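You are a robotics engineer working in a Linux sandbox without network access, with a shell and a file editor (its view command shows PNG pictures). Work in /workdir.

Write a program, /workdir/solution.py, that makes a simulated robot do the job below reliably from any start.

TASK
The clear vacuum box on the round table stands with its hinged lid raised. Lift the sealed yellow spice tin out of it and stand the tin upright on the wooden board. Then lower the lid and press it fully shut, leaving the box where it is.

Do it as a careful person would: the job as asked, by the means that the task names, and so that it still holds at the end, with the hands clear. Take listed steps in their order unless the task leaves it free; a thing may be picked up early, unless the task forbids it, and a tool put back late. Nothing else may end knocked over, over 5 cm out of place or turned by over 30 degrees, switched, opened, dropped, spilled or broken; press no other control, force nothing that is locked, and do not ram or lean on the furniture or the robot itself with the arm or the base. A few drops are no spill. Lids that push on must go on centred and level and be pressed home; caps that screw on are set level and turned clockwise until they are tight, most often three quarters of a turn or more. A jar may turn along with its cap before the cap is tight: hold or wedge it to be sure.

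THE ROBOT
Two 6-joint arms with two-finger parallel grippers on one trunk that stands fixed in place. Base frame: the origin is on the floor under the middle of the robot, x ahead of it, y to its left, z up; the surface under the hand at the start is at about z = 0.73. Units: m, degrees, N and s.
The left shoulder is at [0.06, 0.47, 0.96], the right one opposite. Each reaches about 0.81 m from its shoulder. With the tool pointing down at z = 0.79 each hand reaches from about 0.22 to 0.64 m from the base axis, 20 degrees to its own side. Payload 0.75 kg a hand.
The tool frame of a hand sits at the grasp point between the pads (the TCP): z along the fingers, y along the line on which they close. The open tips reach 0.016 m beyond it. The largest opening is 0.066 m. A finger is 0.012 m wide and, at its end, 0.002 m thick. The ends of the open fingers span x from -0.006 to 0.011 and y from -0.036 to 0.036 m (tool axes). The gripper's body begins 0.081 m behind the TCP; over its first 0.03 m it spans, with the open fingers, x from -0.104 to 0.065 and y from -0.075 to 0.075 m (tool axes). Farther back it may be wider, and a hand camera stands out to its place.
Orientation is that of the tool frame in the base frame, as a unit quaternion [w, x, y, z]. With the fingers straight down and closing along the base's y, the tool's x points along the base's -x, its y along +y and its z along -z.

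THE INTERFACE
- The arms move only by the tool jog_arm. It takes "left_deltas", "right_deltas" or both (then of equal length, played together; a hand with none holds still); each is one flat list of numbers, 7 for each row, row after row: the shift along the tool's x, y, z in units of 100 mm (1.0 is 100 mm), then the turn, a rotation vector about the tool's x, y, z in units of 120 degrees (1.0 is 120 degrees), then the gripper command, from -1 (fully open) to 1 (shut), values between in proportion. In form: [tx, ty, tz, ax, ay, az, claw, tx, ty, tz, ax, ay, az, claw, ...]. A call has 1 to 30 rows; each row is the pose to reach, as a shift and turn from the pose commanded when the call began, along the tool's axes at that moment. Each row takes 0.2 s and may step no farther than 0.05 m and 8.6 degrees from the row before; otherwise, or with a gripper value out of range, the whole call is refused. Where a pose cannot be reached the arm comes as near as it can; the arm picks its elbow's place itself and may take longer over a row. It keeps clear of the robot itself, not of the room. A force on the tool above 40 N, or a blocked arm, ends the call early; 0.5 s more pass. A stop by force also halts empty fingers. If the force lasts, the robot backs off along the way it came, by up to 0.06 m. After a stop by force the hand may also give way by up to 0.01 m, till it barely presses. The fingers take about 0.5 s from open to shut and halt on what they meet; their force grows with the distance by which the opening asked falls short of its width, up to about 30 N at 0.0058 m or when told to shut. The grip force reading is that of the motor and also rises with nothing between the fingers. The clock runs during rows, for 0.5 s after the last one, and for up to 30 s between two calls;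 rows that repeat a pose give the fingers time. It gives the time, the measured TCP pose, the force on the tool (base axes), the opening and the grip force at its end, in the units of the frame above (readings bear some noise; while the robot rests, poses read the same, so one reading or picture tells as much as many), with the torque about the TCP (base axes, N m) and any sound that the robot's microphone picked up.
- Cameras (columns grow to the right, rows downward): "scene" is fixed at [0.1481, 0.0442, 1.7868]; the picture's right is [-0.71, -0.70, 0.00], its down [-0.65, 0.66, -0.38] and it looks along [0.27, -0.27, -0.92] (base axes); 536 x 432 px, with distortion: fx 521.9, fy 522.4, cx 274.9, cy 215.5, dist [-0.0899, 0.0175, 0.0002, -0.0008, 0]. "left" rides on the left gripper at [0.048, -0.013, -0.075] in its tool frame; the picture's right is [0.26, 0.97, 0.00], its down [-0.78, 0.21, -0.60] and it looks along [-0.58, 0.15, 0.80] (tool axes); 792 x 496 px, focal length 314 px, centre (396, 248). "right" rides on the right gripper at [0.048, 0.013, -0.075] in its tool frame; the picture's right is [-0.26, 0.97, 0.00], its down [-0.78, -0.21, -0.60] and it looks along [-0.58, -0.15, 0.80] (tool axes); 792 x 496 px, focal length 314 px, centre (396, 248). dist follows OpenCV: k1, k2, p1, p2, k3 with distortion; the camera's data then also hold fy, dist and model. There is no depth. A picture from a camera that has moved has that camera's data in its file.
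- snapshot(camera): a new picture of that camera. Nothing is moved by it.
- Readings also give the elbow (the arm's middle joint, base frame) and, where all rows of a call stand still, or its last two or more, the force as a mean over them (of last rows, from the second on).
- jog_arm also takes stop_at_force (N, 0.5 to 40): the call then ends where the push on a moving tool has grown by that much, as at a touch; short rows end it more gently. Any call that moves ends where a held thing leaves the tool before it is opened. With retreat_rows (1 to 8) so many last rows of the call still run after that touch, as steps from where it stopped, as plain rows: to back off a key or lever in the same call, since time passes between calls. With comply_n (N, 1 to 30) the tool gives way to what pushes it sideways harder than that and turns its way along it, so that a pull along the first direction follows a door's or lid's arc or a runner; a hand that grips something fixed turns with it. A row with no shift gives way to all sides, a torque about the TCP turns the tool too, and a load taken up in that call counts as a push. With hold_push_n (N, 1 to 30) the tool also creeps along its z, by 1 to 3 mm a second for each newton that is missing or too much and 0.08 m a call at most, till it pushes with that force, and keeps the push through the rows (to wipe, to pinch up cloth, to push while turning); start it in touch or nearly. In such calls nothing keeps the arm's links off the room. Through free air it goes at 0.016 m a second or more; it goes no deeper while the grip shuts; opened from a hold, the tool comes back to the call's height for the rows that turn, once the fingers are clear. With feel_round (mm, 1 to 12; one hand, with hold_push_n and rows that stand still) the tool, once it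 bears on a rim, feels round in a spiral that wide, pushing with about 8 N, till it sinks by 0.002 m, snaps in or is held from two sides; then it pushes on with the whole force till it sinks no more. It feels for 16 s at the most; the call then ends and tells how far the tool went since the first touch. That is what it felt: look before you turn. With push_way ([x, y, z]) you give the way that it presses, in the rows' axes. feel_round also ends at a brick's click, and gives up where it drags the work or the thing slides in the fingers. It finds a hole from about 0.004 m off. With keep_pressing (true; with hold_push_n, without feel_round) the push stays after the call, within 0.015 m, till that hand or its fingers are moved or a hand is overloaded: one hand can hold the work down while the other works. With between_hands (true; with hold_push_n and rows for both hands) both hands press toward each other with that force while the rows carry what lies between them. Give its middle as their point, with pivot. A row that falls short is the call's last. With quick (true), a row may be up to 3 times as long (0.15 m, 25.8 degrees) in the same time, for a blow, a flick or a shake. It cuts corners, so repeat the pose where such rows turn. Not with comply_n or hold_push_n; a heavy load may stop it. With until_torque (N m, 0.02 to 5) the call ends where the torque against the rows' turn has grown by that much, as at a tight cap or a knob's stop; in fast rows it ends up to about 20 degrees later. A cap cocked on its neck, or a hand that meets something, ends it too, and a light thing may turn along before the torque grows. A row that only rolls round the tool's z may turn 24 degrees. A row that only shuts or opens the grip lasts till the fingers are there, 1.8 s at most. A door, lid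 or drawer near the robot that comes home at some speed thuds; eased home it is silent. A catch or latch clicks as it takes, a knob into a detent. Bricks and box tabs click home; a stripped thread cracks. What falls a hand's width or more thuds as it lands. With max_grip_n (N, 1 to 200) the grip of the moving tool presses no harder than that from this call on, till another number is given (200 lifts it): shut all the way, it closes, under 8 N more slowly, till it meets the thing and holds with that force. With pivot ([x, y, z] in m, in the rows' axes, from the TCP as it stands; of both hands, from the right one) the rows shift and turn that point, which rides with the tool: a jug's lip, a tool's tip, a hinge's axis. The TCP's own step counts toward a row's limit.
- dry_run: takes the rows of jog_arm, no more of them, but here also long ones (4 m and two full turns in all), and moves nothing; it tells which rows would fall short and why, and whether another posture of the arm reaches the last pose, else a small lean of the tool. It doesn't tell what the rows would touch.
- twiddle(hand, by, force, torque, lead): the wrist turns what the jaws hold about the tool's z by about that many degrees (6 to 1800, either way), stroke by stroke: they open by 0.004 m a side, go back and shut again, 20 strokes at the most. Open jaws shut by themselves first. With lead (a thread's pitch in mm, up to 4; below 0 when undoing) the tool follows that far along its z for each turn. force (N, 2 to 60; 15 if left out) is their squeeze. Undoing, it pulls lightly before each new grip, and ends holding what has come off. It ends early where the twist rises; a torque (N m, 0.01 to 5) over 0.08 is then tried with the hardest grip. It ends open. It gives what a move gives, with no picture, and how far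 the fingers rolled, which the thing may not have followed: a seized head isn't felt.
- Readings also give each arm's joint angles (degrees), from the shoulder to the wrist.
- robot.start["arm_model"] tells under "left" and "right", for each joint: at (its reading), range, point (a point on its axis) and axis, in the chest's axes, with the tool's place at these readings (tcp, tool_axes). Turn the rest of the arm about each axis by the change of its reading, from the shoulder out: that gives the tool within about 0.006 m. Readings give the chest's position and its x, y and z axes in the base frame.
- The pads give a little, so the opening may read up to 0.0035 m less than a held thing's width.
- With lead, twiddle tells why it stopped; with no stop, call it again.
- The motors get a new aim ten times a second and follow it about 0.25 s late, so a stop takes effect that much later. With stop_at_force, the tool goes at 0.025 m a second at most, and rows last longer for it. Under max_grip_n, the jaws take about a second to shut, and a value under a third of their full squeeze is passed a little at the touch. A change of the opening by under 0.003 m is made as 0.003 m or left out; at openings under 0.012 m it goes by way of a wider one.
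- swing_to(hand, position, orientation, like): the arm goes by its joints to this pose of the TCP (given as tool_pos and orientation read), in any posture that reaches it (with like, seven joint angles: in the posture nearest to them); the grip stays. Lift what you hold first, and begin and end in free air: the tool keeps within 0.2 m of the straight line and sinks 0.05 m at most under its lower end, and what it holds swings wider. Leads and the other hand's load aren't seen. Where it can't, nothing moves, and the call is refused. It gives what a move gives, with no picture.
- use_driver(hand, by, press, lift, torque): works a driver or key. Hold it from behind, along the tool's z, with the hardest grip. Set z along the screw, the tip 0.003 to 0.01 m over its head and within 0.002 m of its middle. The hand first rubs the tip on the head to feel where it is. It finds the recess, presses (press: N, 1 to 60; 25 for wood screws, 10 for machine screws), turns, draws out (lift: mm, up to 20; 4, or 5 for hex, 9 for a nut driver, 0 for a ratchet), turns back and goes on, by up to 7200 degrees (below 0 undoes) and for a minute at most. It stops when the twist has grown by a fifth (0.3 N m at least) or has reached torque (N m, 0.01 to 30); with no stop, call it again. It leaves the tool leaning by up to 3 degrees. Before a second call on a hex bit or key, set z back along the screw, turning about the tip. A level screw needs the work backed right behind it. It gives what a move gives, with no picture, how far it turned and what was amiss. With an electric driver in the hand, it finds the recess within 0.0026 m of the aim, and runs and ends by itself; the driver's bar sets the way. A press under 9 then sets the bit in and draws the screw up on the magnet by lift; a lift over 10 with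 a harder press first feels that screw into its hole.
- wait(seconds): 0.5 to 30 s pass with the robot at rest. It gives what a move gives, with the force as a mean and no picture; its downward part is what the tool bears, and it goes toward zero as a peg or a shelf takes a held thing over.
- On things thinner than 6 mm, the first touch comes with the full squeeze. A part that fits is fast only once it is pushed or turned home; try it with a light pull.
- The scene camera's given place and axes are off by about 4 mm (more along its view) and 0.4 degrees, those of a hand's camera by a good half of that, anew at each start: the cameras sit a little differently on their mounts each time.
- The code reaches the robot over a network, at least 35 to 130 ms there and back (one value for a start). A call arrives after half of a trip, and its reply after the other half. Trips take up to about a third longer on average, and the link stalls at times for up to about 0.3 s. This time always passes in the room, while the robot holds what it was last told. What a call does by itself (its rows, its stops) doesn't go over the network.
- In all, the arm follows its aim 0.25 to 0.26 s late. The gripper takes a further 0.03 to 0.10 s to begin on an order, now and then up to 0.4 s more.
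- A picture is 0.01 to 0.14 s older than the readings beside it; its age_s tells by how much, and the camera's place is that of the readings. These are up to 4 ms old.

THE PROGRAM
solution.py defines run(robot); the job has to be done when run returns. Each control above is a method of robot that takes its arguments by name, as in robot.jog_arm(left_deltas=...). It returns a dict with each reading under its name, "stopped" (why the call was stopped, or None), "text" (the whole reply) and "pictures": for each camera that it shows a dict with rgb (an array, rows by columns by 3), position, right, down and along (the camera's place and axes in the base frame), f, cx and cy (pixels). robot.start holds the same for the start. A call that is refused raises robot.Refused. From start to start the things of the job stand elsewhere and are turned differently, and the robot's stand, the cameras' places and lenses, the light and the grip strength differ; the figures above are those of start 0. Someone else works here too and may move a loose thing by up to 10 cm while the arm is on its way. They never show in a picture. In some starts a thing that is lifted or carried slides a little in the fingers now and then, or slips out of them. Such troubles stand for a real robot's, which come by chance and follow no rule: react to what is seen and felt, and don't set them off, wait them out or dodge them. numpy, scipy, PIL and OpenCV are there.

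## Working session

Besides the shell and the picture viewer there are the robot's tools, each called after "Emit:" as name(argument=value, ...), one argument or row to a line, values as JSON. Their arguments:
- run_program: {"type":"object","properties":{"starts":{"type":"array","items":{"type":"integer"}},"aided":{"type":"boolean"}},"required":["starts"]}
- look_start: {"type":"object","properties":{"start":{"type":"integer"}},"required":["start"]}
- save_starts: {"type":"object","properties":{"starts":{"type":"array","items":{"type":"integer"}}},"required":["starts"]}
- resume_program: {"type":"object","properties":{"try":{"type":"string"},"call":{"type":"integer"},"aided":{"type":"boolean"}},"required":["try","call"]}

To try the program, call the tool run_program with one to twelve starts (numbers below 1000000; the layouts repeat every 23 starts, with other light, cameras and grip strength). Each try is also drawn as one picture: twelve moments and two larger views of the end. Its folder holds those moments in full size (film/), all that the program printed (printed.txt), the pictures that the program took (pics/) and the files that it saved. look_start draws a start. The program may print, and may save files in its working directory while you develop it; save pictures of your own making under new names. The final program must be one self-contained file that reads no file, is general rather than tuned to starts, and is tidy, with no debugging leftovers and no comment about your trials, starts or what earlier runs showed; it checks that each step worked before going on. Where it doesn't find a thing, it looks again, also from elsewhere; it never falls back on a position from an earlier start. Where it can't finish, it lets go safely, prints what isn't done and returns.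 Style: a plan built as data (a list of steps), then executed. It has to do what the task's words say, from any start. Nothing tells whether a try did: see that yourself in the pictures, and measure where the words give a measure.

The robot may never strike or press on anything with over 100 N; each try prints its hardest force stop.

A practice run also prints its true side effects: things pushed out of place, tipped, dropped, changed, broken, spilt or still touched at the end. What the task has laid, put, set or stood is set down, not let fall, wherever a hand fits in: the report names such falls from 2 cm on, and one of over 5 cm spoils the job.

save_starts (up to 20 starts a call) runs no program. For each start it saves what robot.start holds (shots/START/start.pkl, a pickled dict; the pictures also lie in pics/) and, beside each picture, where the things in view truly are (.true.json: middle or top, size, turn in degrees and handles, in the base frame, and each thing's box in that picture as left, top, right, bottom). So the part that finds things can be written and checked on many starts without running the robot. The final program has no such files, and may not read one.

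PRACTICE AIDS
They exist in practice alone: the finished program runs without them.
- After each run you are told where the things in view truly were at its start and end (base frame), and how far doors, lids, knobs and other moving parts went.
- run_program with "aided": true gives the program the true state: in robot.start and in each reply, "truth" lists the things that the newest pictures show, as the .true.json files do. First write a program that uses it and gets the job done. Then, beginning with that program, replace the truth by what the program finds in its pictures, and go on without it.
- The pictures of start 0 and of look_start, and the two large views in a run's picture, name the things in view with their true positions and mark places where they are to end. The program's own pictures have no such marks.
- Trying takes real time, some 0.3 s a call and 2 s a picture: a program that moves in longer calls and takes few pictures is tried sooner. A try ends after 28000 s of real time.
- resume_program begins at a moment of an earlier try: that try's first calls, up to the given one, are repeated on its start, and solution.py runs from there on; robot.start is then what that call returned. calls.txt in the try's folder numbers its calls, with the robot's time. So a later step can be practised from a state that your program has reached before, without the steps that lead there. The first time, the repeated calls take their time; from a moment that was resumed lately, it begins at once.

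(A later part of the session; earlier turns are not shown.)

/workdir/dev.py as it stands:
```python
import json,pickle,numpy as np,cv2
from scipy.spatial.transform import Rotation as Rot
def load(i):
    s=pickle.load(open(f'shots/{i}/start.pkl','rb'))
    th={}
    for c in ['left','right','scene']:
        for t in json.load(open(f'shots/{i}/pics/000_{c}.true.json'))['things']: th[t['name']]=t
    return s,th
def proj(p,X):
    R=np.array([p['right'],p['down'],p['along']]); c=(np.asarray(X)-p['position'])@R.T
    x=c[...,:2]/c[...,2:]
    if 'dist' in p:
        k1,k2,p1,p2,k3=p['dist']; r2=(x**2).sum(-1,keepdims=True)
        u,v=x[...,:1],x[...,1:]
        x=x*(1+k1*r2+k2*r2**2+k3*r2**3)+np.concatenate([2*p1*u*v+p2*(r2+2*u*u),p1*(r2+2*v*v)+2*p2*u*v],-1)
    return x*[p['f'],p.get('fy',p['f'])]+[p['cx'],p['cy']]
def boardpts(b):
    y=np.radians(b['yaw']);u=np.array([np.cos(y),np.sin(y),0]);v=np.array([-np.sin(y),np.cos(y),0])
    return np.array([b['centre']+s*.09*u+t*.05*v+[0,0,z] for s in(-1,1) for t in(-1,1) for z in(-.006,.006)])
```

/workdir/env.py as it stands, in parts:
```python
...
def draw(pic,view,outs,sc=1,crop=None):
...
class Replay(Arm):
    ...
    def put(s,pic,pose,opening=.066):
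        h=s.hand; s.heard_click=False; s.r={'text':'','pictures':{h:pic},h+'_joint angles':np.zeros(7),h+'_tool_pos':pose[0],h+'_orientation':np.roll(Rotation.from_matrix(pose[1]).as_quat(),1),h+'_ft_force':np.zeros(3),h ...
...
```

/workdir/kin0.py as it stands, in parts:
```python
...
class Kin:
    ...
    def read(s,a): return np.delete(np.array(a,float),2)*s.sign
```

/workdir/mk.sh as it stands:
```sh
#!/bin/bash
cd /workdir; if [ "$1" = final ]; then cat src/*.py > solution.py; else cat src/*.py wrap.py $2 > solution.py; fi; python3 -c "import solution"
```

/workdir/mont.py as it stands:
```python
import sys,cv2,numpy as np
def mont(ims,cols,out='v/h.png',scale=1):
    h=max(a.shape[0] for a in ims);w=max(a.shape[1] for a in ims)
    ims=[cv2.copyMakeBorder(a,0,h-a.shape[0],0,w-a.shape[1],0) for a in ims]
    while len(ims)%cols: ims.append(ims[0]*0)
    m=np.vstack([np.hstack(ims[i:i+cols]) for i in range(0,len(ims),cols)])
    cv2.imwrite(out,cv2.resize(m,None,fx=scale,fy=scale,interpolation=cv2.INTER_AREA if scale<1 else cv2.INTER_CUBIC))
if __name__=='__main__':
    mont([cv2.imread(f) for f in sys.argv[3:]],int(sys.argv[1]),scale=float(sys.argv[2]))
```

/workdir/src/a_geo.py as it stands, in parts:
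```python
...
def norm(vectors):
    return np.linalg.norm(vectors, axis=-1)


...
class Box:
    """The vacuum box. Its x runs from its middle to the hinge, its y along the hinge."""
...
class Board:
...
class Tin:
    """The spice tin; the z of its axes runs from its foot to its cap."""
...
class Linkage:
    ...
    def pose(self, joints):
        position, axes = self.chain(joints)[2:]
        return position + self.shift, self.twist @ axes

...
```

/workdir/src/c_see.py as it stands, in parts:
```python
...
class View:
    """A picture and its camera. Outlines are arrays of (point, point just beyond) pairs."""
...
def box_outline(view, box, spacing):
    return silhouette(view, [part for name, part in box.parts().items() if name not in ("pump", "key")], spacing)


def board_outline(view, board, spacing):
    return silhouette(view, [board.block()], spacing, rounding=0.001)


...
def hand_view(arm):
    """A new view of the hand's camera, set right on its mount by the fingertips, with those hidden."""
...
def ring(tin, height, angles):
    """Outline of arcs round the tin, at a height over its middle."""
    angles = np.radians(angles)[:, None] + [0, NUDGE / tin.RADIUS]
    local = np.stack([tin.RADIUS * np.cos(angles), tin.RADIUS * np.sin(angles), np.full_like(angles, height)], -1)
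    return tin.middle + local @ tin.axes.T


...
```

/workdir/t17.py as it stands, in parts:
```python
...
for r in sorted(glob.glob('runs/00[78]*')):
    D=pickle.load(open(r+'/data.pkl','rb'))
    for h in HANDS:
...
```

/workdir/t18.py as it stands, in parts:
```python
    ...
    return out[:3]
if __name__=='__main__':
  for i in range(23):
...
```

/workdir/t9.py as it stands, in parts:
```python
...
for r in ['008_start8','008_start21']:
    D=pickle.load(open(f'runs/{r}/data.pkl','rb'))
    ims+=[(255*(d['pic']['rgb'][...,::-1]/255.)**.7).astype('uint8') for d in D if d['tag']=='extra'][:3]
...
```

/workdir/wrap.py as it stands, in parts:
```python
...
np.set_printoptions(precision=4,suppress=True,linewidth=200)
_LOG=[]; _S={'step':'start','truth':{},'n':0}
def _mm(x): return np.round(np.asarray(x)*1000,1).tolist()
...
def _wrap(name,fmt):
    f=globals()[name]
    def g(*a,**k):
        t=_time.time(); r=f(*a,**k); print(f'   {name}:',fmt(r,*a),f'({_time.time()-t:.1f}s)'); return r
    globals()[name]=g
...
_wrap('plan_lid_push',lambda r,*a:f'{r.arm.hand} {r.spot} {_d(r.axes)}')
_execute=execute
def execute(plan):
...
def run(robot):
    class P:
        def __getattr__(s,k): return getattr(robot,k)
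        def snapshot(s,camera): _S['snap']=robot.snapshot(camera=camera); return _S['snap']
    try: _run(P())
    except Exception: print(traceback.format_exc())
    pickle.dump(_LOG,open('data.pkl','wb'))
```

View /workdir/runs/010_start13/film.png

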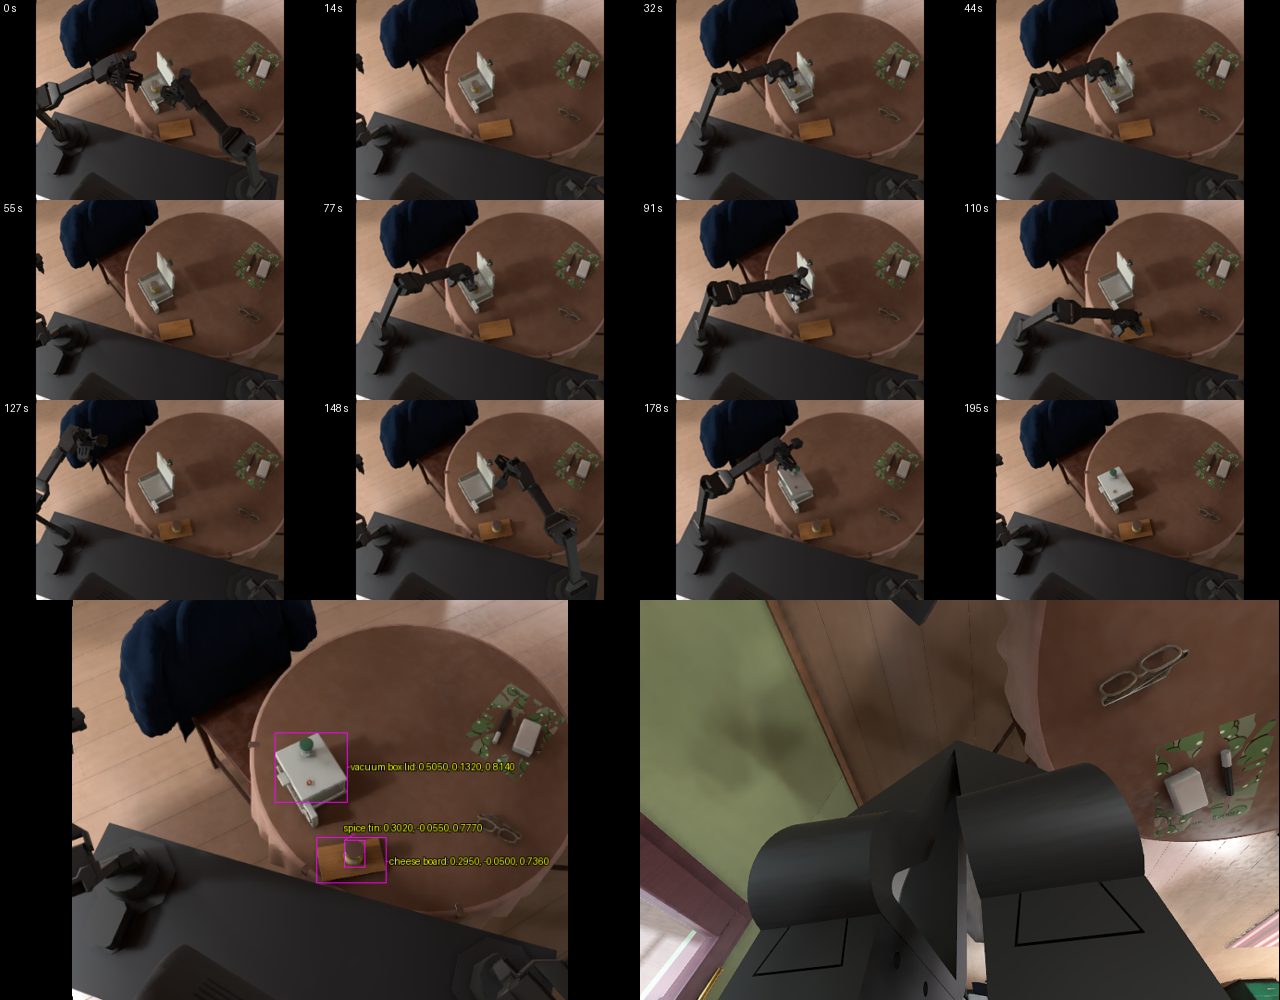

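```bash
cd /workdir && head -105 runs/010_start13/printed.txt
```

```text
STEP park the left arm
    t=7.0 left at [230.0, 588.2, 1147.5] F [10.0, 5.0, 8.0] o 65.9 g 0.1 slack 16
STEP park the right arm
    t=14.7 right at [231.1, -589.1, 1147.3] F [8.0, -6.0, 9.0] o 65.9 g 0.0 slack 16
STEP survey the table
   find_box: 0.76 [514.8, 137.0] -44.4 (2.1s)
   find_board: 0.55 [308.6, -49.7] 116.6 (1.1s)
   plan_transfers: tin in box frame [0.0, 0.0, 41.0] [('left', 0.03, 0.11, 'hd -11 tilt 12 lean 0 xz 0.21', [308.6, -49.7, 777.0])] (1.7s)
STEP park the right arm
STEP reach for the tin
    t=27.6 left at [495.6, 166.8, 925.4] F [-15.0, 11.0, -1.0] o 65.9 g 0.1 slack 12
   view 2 mount 0.93 [-0.0, -0.4, -1.6] ([0.506, 0.131, 0.771], 0)
   register: 0.81 shift [6.8, -0.7, 5.2] turn [-3.5, -1.3, 3.1] (0.2s)
   find_standing_tin: 0.83 [516.2, 134.7, 768.7] [0.0, 0.0, 1.0] (0.3s)
    t=31.8 left at [506.5, 150.5, 841.8] F [-15.0, 11.0, 2.0] o 65.9 g 0.0 slack 14
    t=32.5 left at [506.1, 149.0, 841.6] F [-16.0, 13.0, 1.0] o 65.9 g 0.0 slack 13
   view 3 mount 0.94 [-0.1, -0.1, -1.2] ([0.506, 0.131, 0.771], 0)
   register: 0.49 shift [1.9, 2.0, -1.5] turn [-0.5, 0.5, 0.8] (0.2s)
   find_standing_tin: 0.90 [516.4, 136.1, 772.5] [0.0, 0.0, 1.0] (0.3s)
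    t=35.3 left at [509.9, 144.7, 814.4] F [-13.0, 10.0, 3.0] o 65.9 g 0.0 slack 14
   view 4 mount 0.94 [0.1, -0.1, -1.6] ([0.506, 0.131, 0.771], 0)
   find_standing_tin: 0.90 [516.2, 135.8, 771.9] [0.0, 0.0, 1.0] (0.1s)
    t=37.9 left at [512.6, 140.4, 780.6] F [-14.0, 12.0, 4.0] o 65.9 g 0.0 slack 13
    t=38.7 left at [514.0, 138.3, 780.7] F [-10.0, 7.0, 3.0] o 65.9 g 0.0 slack 13
   view 5 mount 0.94 [0.1, -0.1, -1.6] ([0.506, 0.131, 0.771], 0)
   find_standing_tin: 0.89 [515.4, 135.3, 771.4] [0.0, 0.0, 1.0] (0.2s)
STEP grip the tin
    t=41.5 left at [514.7, 137.4, 781.0] F [-9.0, 6.0, 1.0] o 50.0 g 30.2 slack 14
STEP lift the tin
   STOPPED stopped in row 9 (left hand): the held thing left the tool; the commanded pose is now the measured one
    t=45.1 left at [506.8, 145.6, 861.0] F [-9.0, 4.0, -3.0] o 0.0 g 23.5 slack 13
Planning anew after: lift the tin: stopped in row 9 (left hand): the held thing left the tool; the commanded pose is now the measured one
STEP lift the tin
    t=46.9 left at [507.5, 145.2, 861.5] F [-3.0, 1.0, -2.0] o 65.9 g 0.1 slack 13
Planning anew after: lift the tin: the tin is not in the fingers
STEP park the left arm
    t=55.2 left at [238.3, 589.7, 1150.0] F [10.0, 4.0, 8.0] o 65.9 g 0.0 slack 16
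STEP park the right arm
STEP survey the table
   find_box: 0.76 [514.6, 137.0] -44.3 (1.6s)
   find_board: 0.56 [308.6, -49.6] 116.0 (0.8s)
   plan_transfers: tin in box frame [0.0, 0.0, 41.0] [('left', 0.03, 0.11, 'hd -11 tilt 12 lean 0 xz 0.21', [308.6, -49.6, 777.0])] (1.4s)
STEP park the right arm
STEP reach for the tin
    t=66.9 left at [495.6, 164.2, 929.7] F [-9.0, 6.0, 1.0] o 65.9 g 0.0 slack 14
   view 7 mount 0.94 [0.1, -0.1, -1.6] ([0.5, 0.133, 0.771], 0)
   register: 0.82 shift [0.5, -2.2, 0.8] turn [0.2, 0.8, -0.8] (0.2s)
   find_standing_tin: 0.84 [510.3, 137.6, 770.0] [0.0, 0.0, 1.0] (0.4s)
    t=71.1 left at [499.7, 153.4, 839.6] F [1.0, -0.0, 5.0] o 65.9 g 0.1 slack 13
    t=71.8 left at [498.9, 151.9, 840.1] F [10.0, -5.0, -7.0] o 65.9 g 0.0 slack 12
    t=72.6 left at [499.7, 151.1, 843.5] F [-2.0, 0.0, -9.0] o 65.9 g 0.1 slack 12
   view 8 mount 0.94 [0.1, -0.1, -1.6] ([0.5, 0.133, 0.771], 0)
   register: 0.58 shift [-0.6, 2.2, -0.0] turn [-0.2, -0.8, 0.7] (0.2s)
   find_standing_tin: 0.90 [510.2, 138.6, 772.6] [0.0, 0.0, 1.0] (0.4s)
    t=75.6 left at [502.9, 149.1, 815.2] F [-14.0, 11.0, 3.0] o 65.9 g 0.1 slack 13
   view 9 mount 0.94 [0.1, -0.1, -1.6] ([0.5, 0.133, 0.771], 0)
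   find_standing_tin: 0.91 [509.9, 138.5, 772.9] [0.0, 0.0, 1.0] (0.1s)
    t=78.2 left at [508.3, 142.9, 781.6] F [-15.0, 11.0, 4.0] o 65.9 g 0.0 slack 13
   view 10 mount 0.94 [0.1, -0.1, -1.6] ([0.5, 0.133, 0.771], 0)
   find_standing_tin: 0.91 [509.7, 138.2, 772.4] [0.0, 0.0, 1.0] (0.2s)
STEP grip the tin
    t=81.0 left at [508.5, 141.5, 781.2] F [-16.0, 11.0, 4.0] o 49.7 g 30.2 slack 13
STEP lift the tin
    t=83.5 left at [502.2, 147.8, 875.1] F [-0.0, 0.0, -9.0] o 49.7 g 30.4 slack 12
STEP set the tin down
    t=100.8 left at [305.6, -47.8, 866.2] F [-10.0, 24.0, -1.0] o 49.3 g 30.4 slack 15
   view 11 mount 0.94 [0.1, -0.1, -1.6] ([0.293, -0.061, 0.849], 2)
   follow_board: 0.46 [319.9, -43.4] 117.3 (0.7s)
    t=103.9 left at [316.2, -40.6, 835.9] F [2.0, -4.0, 4.0] o 49.3 g 29.6 slack 14
   view 12 mount 0.94 [0.1, -0.1, -1.6] ([0.304, -0.053, 0.818], 2)
   follow_board: 0.46 [317.1, -43.2] 117.1 (0.7s)
    t=106.9 left at [315.4, -39.0, 809.6] F [2.0, -2.0, 4.0] o 49.3 g 29.6 slack 14
    t=107.8 left at [314.0, -40.7, 806.0] F [-8.0, 20.0, 3.0] o 49.3 g 29.8 slack 15
      lag [-0.2, 0.1, 0.7]
    t=108.8 left at [313.8, -40.5, 801.7] F [1.0, -3.0, 3.0] o 49.3 g 29.6 slack 15
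      lag [-0.4, 0.3, 0.4]
    t=109.5 left at [313.7, -40.1, 797.5] F [-9.0, 20.0, 2.0] o 49.3 g 29.4 slack 15
      lag [-0.5, 0.7, 0.2]
    t=110.5 left at [314.0, -41.0, 794.9] F [-8.0, 18.0, 4.0] o 49.3 g 30.0 slack 15
      lag [-0.2, -0.2, 1.6]
    t=111.4 left at [314.4, -42.2, 795.1] F [-3.0, 2.0, 10.0] o 49.3 g 29.7 slack 15
      lag [0.2, -1.4, 5.8]
    t=112.2 left at [314.6, -41.8, 794.9] F [-5.0, 10.0, -3.0] o 49.3 g 29.7 slack 15
STEP let go of the tin
    t=113.7 left at [314.3, -42.5, 795.1] F [2.0, -7.0, -3.0] o 65.9 g 0.1 slack 15
    t=115.7 left at [304.3, -33.6, 859.8] F [8.0, -14.0, -6.0] o 65.9 g 0.2 slack 15
STEP check that the tin stands
    t=118.0 left at [291.7, -23.0, 944.2] F [1.0, -0.0, -9.0] o 65.9 g 0.0 slack 15
   view 13 mount 0.94 [0.1, -0.1, -1.6] ([0.302, -0.055, 0.777], 0)
   find_standing_tin: 0.95 [326.2, -44.6, 786.8] [0.0, 0.0, 1.0] (0.1s)
   follow_board: 0.74 [323.8, -42.4] 118.3 (0.6s)
   plan_lid_push: right (-0.136, -0.065, 0) hd 94 tilt 40 lean -34 xz 0.32 (0.2s)
   plan_lid_push: left (-0.157, 0, -0.002) hd -16 tilt 5 lean -2 xz -0.08 (0.6s)
STEP park the left arm
    t=132.6 left at [238.2, 589.0, 1150.2] F [10.0, 5.0, 7.0] o 65.9 g 0.1 slack 16
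STEP swing the lid down
    t=142.7 right at [469.8, 15.3, 990.3] F [-14.0, -16.0, -3.0] o 65.9 g 0.0 slack 33
   view 14 mount 0.80 [0.0, 0.0, 0.0] ([0.302, -0.055, 0.777], 0)
   register: 0.52 shift [11.7, 3.1, -1.3] turn [-1.0, 0.7, 0.9] (0.2s)
   read_lid: 90.0 true 90.0 (0.5s)
    t=146.3 right at [482.5, 20.0, 990.5] F [-12.0, -16.0, -4.0] o 0.0 g 23.7 slack 33
    t=147.7 right at [536.9, 5.0, 1023.7] F [-22.0, -19.0, -7.0] o 0.0 g 23.8 slack 18
    t=149.4 right at [536.8, 8.0, 969.5] F [5.0, 4.0, 7.0] o 0.0 g 23.4 slack 27
    t=154.8 right at [422.8, 117.7, 895.1] F [3.0, 5.0, 6.0] o 0.0 g 23.7 slack 20
STEP park the right arm
```

```bash
cd /workdir && python3 - <<'E'
s=open('wrap.py').read()
s=s.replace("_LOG=[];","""import builtins as _b
_TXT=[]
def print(*a):
    line=' '.join(str(x) for x in a); _TXT.append(line)
    if not line.startswith((' ','STEP')): _b.print(line)
_LOG=[];""",1)
s=s.replace("    pickle.dump(_LOG","    open('log.txt','w').write('\\n'.join(_TXT)+'\\n')\n    pickle.dump(_LOG")
s=s.replace("_execute=execute","_wrap('plan_route',lambda r,arm,*a:f'{norm(np.diff(arm.pose(r)[0],axis=0)).sum():.2f} m, joints {np.abs(np.diff(r,axis=0)).sum(0).round()}, z {arm.pose(r)[0][:,2].min():.3f}..{arm.pose(r)[0][:,2].max():.3f}')\n_execute=execute")
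open('wrap.py','w').write(s)
E
./mk.sh dev
```

```text
(no output)
```

Emit:
run_program(
  starts=[0,1,35,6,8,10],
  aided=true,
)

```text
start 0: the program ran to its end; ended at 167 s after 78 calls; force stops 0; side effects: none; picture: runs/011_start0/film.png
truly, at the start (base frame, m): spice tin middle [0.573, -0.078, 0.771], turned -135.0 degrees; cheese board middle [0.366, -0.378, 0.736], turned -172.0 degrees; vacuum box lid middle [0.621, -0.125, 0.899], turned to 90.0 degrees (shut 0.0, open 90.0)
truly, at the end (base frame, m): spice tin middle [0.373, -0.374, 0.777], turned -139.0 degrees; cheese board middle [0.366, -0.378, 0.736], turned -172.0 degrees; vacuum box lid middle [0.572, -0.076, 0.814], turned to -0.0 degrees (shut 0.0, open 90.0)
truly, parts that move: vacuum box lid turns from 0 (shut) to 90 (open) degrees: 90 at the start, -0 to 90 on the way, -0 at the end; vacuum box pump slides from 0 (shut) to 28 (open) mm: -0 at the start, -0 to -0 on the way, -0 at the end; vacuum box air key slides from 0 (shut) to 3 (open) mm: -0 at the start, -0 to -0 on the way, -0 at the end
Planning anew after: reach for the tin: the tin stands elsewhere than planned for
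The tin stands on the board and the lid is shut.

start 1: the program ran to its end; ended at 262 s after 110 calls; force stops 0; side effects: none; picture: runs/011_start1/film.png
truly, at the start (base frame, m): spice tin middle [0.443, 0.052, 0.771], turned -135.0 degrees; cheese board middle [0.342, -0.235, 0.736], turned -66.0 degrees; vacuum box lid middle [0.491, 0.005, 0.899], turned to 90.0 degrees (shut 0.0, open 90.0); vacuum box air key middle [0.463, -0.038, 0.927], slid to -0.0 (shut 0.0, open 0.003); vacuum box pump middle [0.552, 0.0, 0.887], slid to -0.0 (shut 0.0, open 0.028); vacuum box middle [0.425, 0.035, 0.767], turned -135.0 degrees
truly, at the end (base frame, m): spice tin middle [0.342, -0.232, 0.777], turned 165.0 degrees; cheese board middle [0.342, -0.235, 0.736], turned -66.0 degrees; vacuum box lid middle [0.442, 0.054, 0.814], turned to -0.0 degrees (shut 0.0, open 90.0)
truly, parts that move: vacuum box lid turns from 0 (shut) to 90 (open) degrees: 90 at the start, -0 to 90 on the way, -0 at the end; vacuum box air key slides from 0 (shut) to 3 (open) mm: -0 at the start, -0 to -0 on the way, -0 at the end; vacuum box pump slides from 0 (shut) to 28 (open) mm: -0 at the start, -0 to -0 on the way, -0 at the end
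Planning anew after: reach for the tin: the tin stands elsewhere than planned for
The tin stands on the board and the lid is shut.

start 35: the program ran to its end; ended at 172 s after 77 calls; force stops 0; side effects: none; picture: runs/011_start35/film.png
truly, at the start (base frame, m): spice tin middle [0.559, -0.064, 0.771], turned -135.0 degrees; cheese board middle [0.264, -0.209, 0.736], turned 119.0 degrees; vacuum box lid middle [0.607, -0.112, 0.899], turned to 90.0 degrees (shut 0.0, open 90.0); vacuum box middle [0.542, -0.082, 0.767], turned -135.0 degrees
truly, at the end (base frame, m): spice tin middle [0.269, -0.21, 0.777], turned 118.0 degrees; cheese board middle [0.264, -0.209, 0.736], turned 119.0 degrees; vacuum box lid middle [0.559, -0.063, 0.814], turned to -0.0 degrees (shut 0.0, open 90.0)
truly, parts that move: vacuum box lid turns from 0 (shut) to 90 (open) degrees: 90 at the start, -0 to 90 on the way, -0 at the end; vacuum box air key slides from 0 (shut) to 3 (open) mm: -0 at the start, -0 to -0 on the way, -0 at the end; vacuum box pump slides from 0 (shut) to 28 (open) mm: -0 at the start, -0 to -0 on the way, -0 at the end
Planning anew after: reach for the tin: the tin stands elsewhere than planned for
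Planning anew after: reach for the tin: the tin stands elsewhere than planned for
The tin stands on the board and the lid is shut.

start 6: the program ran to its end; ended at 152 s after 68 calls; force stops 0; side effects: none; picture: runs/011_start6/film.png
truly, at the start (base frame, m): spice tin middle [0.457, 0.038, 0.771], turned -135.0 degrees; cheese board middle [0.388, -0.216, 0.736], turned 124.0 degrees; vacuum box lid middle [0.505, -0.009, 0.899], turned to 90.0 degrees (shut 0.0, open 90.0); vacuum box air key middle [0.477, -0.053, 0.927], slid to -0.0 (shut 0.0, open 0.003); vacuum box pump middle [0.566, -0.015, 0.887], slid to -0.0 (shut 0.0, open 0.028); vacuum box middle [0.439, 0.021, 0.767], turned -135.0 degrees
truly, at the end (base frame, m): spice tin middle [0.391, -0.212, 0.777], turned -151.0 degrees; cheese board middle [0.388, -0.216, 0.736], turned 124.0 degrees; vacuum box lid middle [0.456, 0.04, 0.814], turned to -0.0 degrees (shut 0.0, open 90.0)
truly, parts that move: vacuum box lid turns from 0 (shut) to 90 (open) degrees: 90 at the start, -0 to 90 on the way, -0 at the end; vacuum box air key slides from 0 (shut) to 3 (open) mm: -0 at the start, -0 to -0 on the way, -0 at the end; vacuum box pump slides from 0 (shut) to 28 (open) mm: -0 at the start, -0 to -0 on the way, -0 at the end
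The tin stands on the board and the lid is shut.

start 8: the program ran to its end; ended at 242 s after 146 calls; force stops 4, the hardest at 52 N; side effects: none; picture: runs/011_start8/film.png
truly, at the start (base frame, m): spice tin middle [0.436, 0.3, 0.771], turned -90.0 degrees; cheese board middle [0.378, -0.045, 0.736], turned -162.0 degrees; vacuum box lid middle [0.503, 0.301, 0.899], turned to 90.0 degrees (shut 0.0, open 90.0); vacuum box pump middle [0.551, 0.34, 0.887], slid to -0.0 (shut 0.0, open 0.028); vacuum box middle [0.436, 0.275, 0.767], turned -90.0 degrees
truly, at the end (base frame, m): spice tin middle [0.385, -0.044, 0.777], turned -159.0 degrees; cheese board middle [0.378, -0.045, 0.736], turned -162.0 degrees; vacuum box lid middle [0.506, 0.3, 0.898], turned to 89.8 degrees (shut 0.0, open 90.0); vacuum box middle [0.438, 0.275, 0.767], turned -91.0 degrees; vacuum box pump middle [0.553, 0.339, 0.887], slid to -0.0 (shut 0.0, open 0.028)
truly, parts that move: vacuum box lid turns from 0 (shut) to 90 (open) degrees: 90 at the start, 89.8 to 90 on the way, 89.8 at the end; vacuum box pump slides from 0 (shut) to 28 (open) mm: -0 at the start, -0 to -0 on the way, -0 at the end
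Planning anew after: reach for the tin: the tin stands elsewhere than planned for
Planning anew after: press the lid home: the lid's catch has not taken
Planning anew after: press the lid home: the lid's catch has not taken
Planning anew after: press the lid home: the lid's catch has not taken
Planning anew after: press the lid home: the lid's catch has not taken
Planning anew after: press the lid home: the lid's catch has not taken
Not done

start 10: the program ran to its end; ended at 123 s after 45 calls; force stops 0; side effects: tin tipped; tin was dropped, not set down; spice tin was let fall 8 cm into its place; picture: runs/011_start10/film.png
truly, at the start (base frame, m): spice tin middle [0.569, -0.003, 0.771], turned -135.0 degrees; cheese board middle [0.312, -0.165, 0.736], turned -56.0 degrees; vacuum box lid middle [0.617, -0.05, 0.899], turned to 90.0 degrees (shut 0.0, open 90.0)
truly, at the end (base frame, m): spice tin middle [0.584, 0.028, 0.762], turned -50.0 degrees; cheese board middle [0.312, -0.165, 0.736], turned -56.0 degrees; vacuum box lid middle [0.617, -0.05, 0.899], turned to 90.0 degrees (shut 0.0, open 90.0); vacuum box middle [0.551, -0.02, 0.767], turned -135.0 degrees; vacuum box pump middle [0.678, -0.055, 0.887], slid to -0.0 (shut 0.0, open 0.028)
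truly, parts that move: vacuum box lid turns from 0 (shut) to 90 (open) degrees: 90 at the start, 90 to 90 on the way, 90 at the end; vacuum box pump slides from 0 (shut) to 28 (open) mm: -0 at the start, -0 to -0 on the way, -0 at the end
Planning anew after: reach for the tin: the tin is not where it was
Planning anew after: reach for the tin: the tin stands elsewhere than planned for
Planning anew after: lift the tin: stopped in row 10 (left hand): the held thing left the tool; the commanded pose is now the measured one
Planning anew after: lift the tin: the tin is not in the fingers
Planning anew after: reach for the tin: the tin stands elsewhere than planned for
Planning anew after: reach for the tin: the tin is not where it was
Not done
```

```bash
cd /workdir && cat > show.py <<'E'
exec(open('env.py').read())
def view_of(d):
    if d['cam']=='scene': return View(d['pic']),None
    a=Replay(d['cam']); a.shift,a.twist,a.mount_error,a.mount_rating=d['shift'],d['twist'],d['mount'],2; a.put(d['pic'],d['pose'],d['opening'])
    return hand_view(a),a
def runlog(r): return {d['n']:d for d in pickle.load(open(glob.glob(f'runs/{r}')[0]+'/data.pkl','rb'))}
if __name__=='__main__':
    D=runlog(sys.argv[1]); ims=[]
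    for n in map(int,sys.argv[2:]):
        d=D[n]; v,a=view_of(d); o=[]
        if d.get('box'): o=[box_outline(v,Box(**d['box']),.005),board_outline(v,Board(**d['board']),.005)]
        if d.get('tin'): o.append(ring(Tin(**d['tin']),.035,np.arange(0,360,10)))
        im=draw(d['pic'],v,o); cv2.putText(im,f"{n} {d['step']}",(5,20),0,.6,(255,255,255),2); ims.append(im)
    mont(ims,2 if len(ims)<5 else 3,scale=1 if len(ims)<5 else .7)
E
grep -A32 "STEP swing" runs/011_start8/log.txt | cut -c1-150 | head -34;  grep plan_lid runs/011_start8/log.txt | head -2; grep -v "^    t=" runs/011_start10/log.txt | cut -c1-190; python3 show.py 011_start10 2 3 4 5 9 10 11
```

```text
STEP swing the lid down
   plan_route: 0.36 m, joints [ 46.  18.  11.  50.  51. 126.], z 0.897..1.027 (0.0s)
    t=115.3 left at [405.8, 327.4, 1030.4] F [1.0, 0.0, -8.0] o 66.1 g 0.1 slack 39
   view 12 mount 0.94 [0.8, -2.7, -2.1] ([0.385, -0.044, 0.777], 0)
   register: 0.66 shift [4.7, -11.8, 7.1] turn [-0.7, -0.0, -1.3] (0.2s)
   read_lid: 63.0 true 90.0 (0.6s)
    t=119.1 left at [410.3, 316.0, 1040.1] F [7.0, -4.0, -2.0] o 0.0 g 22.5 slack 39
   plan_route: 0.09 m, joints [ 9. 12. 13.  1.  2.  7.], z 1.024..1.039 (0.0s)
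    t=120.7 left at [488.9, 359.9, 1024.0] F [-18.0, 3.0, -7.0] o 0.0 g 22.1 slack 37
    t=122.5 left at [489.5, 359.2, 975.2] F [3.0, -1.0, 6.0] o 0.0 g 22.9 slack 46
    t=126.5 left at [398.2, 360.4, 897.2] F [3.0, 0.0, 8.0] o 0.0 g 22.5 slack 33
STEP park the right arm
STEP lower the lid
    t=128.3 left at [398.4, 359.5, 947.6] F [0.0, -1.0, -9.0] o 0.0 g 22.8 slack 38
   plan_route: 0.09 m, joints [ 6.  4. 20.  4. 20. 12.], z 0.950..1.030 (0.0s)
    t=129.9 left at [416.7, 324.8, 1030.0] F [-14.0, 6.0, -7.0] o 0.0 g 23.1 slack 36
    t=131.7 left at [416.8, 323.8, 1030.7] F [-13.0, 7.0, -7.0] o 65.7 g 0.0 slack 36
   view 13 mount 0.94 [0.8, -2.7, -2.1] ([0.385, -0.044, 0.777], 0)
   register: 0.33 shift [24.4, 0.5, 35.5] turn [1.4, 2.7, -4.5] (0.2s)
   read_lid: 30.0 true 90.0 (0.5s)
    t=135.5 left at [441.5, 324.0, 1066.5] F [-8.0, 4.0, -2.0] o 0.0 g 22.9 slack 36
   plan_route: 0.10 m, joints [ 6.  2. 21.  1. 21. 11.], z 0.973..1.063 (0.0s)
    t=137.3 left at [403.1, 303.1, 974.7] F [16.0, -7.0, -0.0] o 0.0 g 22.7 slack 39
    t=138.7 left at [401.0, 300.7, 944.8] F [2.0, 0.0, 6.0] o 0.0 g 22.7 slack 35
    t=141.9 left at [363.8, 303.1, 853.9] F [3.0, -1.0, 6.0] o 0.0 g 22.9 slack 22
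STEP press the lid home
    t=142.9 left at [363.6, 302.2, 846.7] F [-2.0, 2.0, 6.0] o 0.0 g 22.5 slack 21
      lag [-0.2, -0.2, 2.7]
    t=143.9 left at [365.0, 302.2, 842.1] F [-1.0, 2.0, 6.0] o 0.0 g 22.5 slack 21
      lag [1.2, -0.2, 2.1]
    t=144.9 left at [363.8, 302.0, 837.7] F [-1.0, 1.0, 7.0] o 0.0 g 22.8 slack 21
      lag [-0.0, -0.4, 1.7]
    t=145.9 left at [364.4, 301.4, 834.0] F [-3.0, 1.0, 4.0] o 0.0 g 22.3 slack 21
   plan_lid_push: left (-0.136, 0.055, 0) hd -70 tilt 5 lean -4 xz -0.04 (2.1s)
   plan_lid_push: left (-0.157, 0, -0.002) hd 150 tilt 0 lean 0 xz 0.00 (1.1s)
STEP park the left arm
   plan_route: 0.57 m, joints [92. 46. 46.  0.  4. 58.], z 1.121..1.159 (0.0s)
STEP park the right arm
   plan_route: 0.55 m, joints [92. 40. 32.  0.  4. 58.], z 1.096..1.148 (0.0s)
STEP survey the table
   find_box: 0.75 [557.9, -4.6] -44.5 (3.5s)
   find_board: 0.58 [302.8, -174.2] 124.7 (1.4s)
   plan_transfers: tin in box frame [0.0, 0.0, 41.0] [('left', 0.022, 0.21, 'hd -0 tilt 36 lean 0 xz -0.59', [302.8, -174.2, 777.0])] (1.6s)
STEP park the right arm
STEP reach for the tin
   plan_route: 0.73 m, joints [75. 57. 18.  2. 71.  3.], z 0.910..1.143 (0.0s)
   view 2 mount 0.89 [1.1, -1.1, 2.0] ([0.569, -0.003, 0.771], 0)
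   register: 0.52 shift [-12.6, -7.6, 2.8] turn [2.5, -2.1, -4.5] (0.3s)
   find_standing_tin: 0.76 [554.7, -1.8, 774.5] [0.0, 0.0, 1.0] (0.3s)
   view 3 mount 0.92 [1.0, -1.2, 2.3] ([0.541, 0.009, 0.771], 0)
   register: 0.48 shift [-3.6, -0.1, -1.5] turn [-0.1, -0.6, 0.3] (0.5s)
   find_standing_tin: 0.53 [611.6, 2.4, 772.8] [0.0, 0.0, 1.0] (0.5s)
Planning anew after: reach for the tin: the tin is not where it was
   plan_transfers: tin in box frame [-4.2, -0.2, 44.5] [('left', 0.022, 0.24, 'hd -0 tilt 36 lean 0 xz -0.59', [302.8, -174.2, 777.0])] (3.1s)
STEP park the right arm
STEP reach for the tin
   plan_route: 0.00 m, joints [0. 0. 1. 1. 2. 1.], z 0.910..0.914 (0.0s)
   view 4 mount 0.93 [0.7, -1.3, 2.1] ([0.541, 0.009, 0.771], 0)
   register: 0.56 shift [11.6, -11.9, 3.4] turn [2.4, 2.4, 2.1] (0.4s)
   find_standing_tin: 0.55 [528.8, 7.8, 775.9] [0.0, 0.0, 1.0] (0.3s)
Planning anew after: reach for the tin: the tin stands elsewhere than planned for
   plan_transfers: tin in box frame [-29.4, -11.6, 45.9] [('left', 0.012, 0.3, 'hd -0 tilt 24 lean 0 xz -0.41', [302.8, -174.2, 777.0])] (10.1s)
STEP park the right arm
STEP reach for the tin
   plan_route: 0.03 m, joints [ 1.  0.  7.  0. 16.  0.], z 0.918..0.941 (0.0s)
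   view 5 mount 0.93 [0.7, -1.3, 2.1] ([0.541, 0.009, 0.771], 0)
   register: 0.56 shift [-7.3, 13.3, -2.6] turn [-2.8, -1.8, -2.2] (0.3s)
   find_standing_tin: 0.74 [527.8, 9.5, 775.0] [0.0, 0.0, 1.0] (0.2s)
   view 6 mount 0.93 [0.7, -1.3, 2.1] ([0.541, 0.009, 0.771], 0)
   register: 0.60 shift [-1.4, -0.3, -0.6] turn [-0.0, 0.1, 0.1] (0.3s)
   find_standing_tin: 0.71 [528.7, 8.0, 773.2] [0.0, 0.0, 1.0] (0.3s)
   view 7 mount 0.93 [0.7, -1.3, 2.1] ([0.541, 0.009, 0.771], 0)
   find_standing_tin: 0.75 [529.8, 7.9, 772.6] [0.0, 0.0, 1.0] (0.1s)
   view 8 mount 0.93 [0.7, -1.3, 2.1] ([0.541, 0.009, 0.771], 0)
   find_standing_tin: 0.75 [530.0, 8.2, 772.9] [0.0, 0.0, 1.0] (0.1s)
STEP grip the tin
STEP lift the tin
   STOPPED stopped in row 10 (left hand): the held thing left the tool; the commanded pose is now the measured one
Planning anew after: lift the tin: stopped in row 10 (left hand): the held thing left the tool; the commanded pose is now the measured one
STEP lift the tin
Planning anew after: lift the tin: the tin is not in the fingers
STEP park the left arm
   plan_route: 0.81 m, joints [75. 82. 65.  2. 37.  2.], z 0.911..1.149 (0.0s)
STEP park the right arm
STEP survey the table
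   find_box: 0.75 [557.9, -4.3] -44.6 (1.6s)
   find_board: 0.56 [302.7, -174.0] 124.7 (0.8s)
   plan_transfers: tin in box frame [0.0, 0.0, 41.0] [('left', 0.022, 0.23, 'hd -0 tilt 36 lean 0 xz -0.59', [302.7, -174.0, 777.0])] (1.2s)
STEP park the right arm
STEP reach for the tin
   plan_route: 0.73 m, joints [74. 58. 19.  4. 70.  1.], z 0.910..1.145 (0.0s)
   view 10 mount 0.93 [0.7, -1.3, 2.1] ([0.584, 0.028, 0.762], 90)
   register: 0.58 shift [-0.6, -1.2, 1.2] turn [0.6, -0.4, 0.1] (0.3s)
   find_standing_tin: 0.61 [554.2, 47.8, 768.8] [0.0, 0.0, 1.0] (0.3s)
Planning anew after: reach for the tin: the tin stands elsewhere than planned for
   plan_transfers: tin in box frame [-39.3, 34.5, 38.8] [('right', 0.022, 0.7, 'hd 95 tilt 44 lean 0 xz -0.69', [302.7, -174.0, 777.0])] (10.8s)
STEP park the left arm
   plan_route: 0.72 m, joints [74. 58. 19.  4. 70.  1.], z 0.921..1.149 (0.0s)
STEP reach for the tin
   plan_route: 0.72 m, joints [74. 57. 13. 13. 82. 16.], z 0.895..1.137 (1.0s)
   view 11 mount 0.80 [0.0, 0.0, 0.0] ([0.584, 0.028, 0.762], 90)
   register: 0.55 shift [-2.7, -5.8, -7.6] turn [1.1, 4.6, -0.5] (0.3s)
   find_standing_tin: 0.41 [595.5, 60.9, 769.0] [0.0, 0.0, 1.0] (0.3s)
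Planning anew after: reach for the tin: the tin is not where it was
Not done
```

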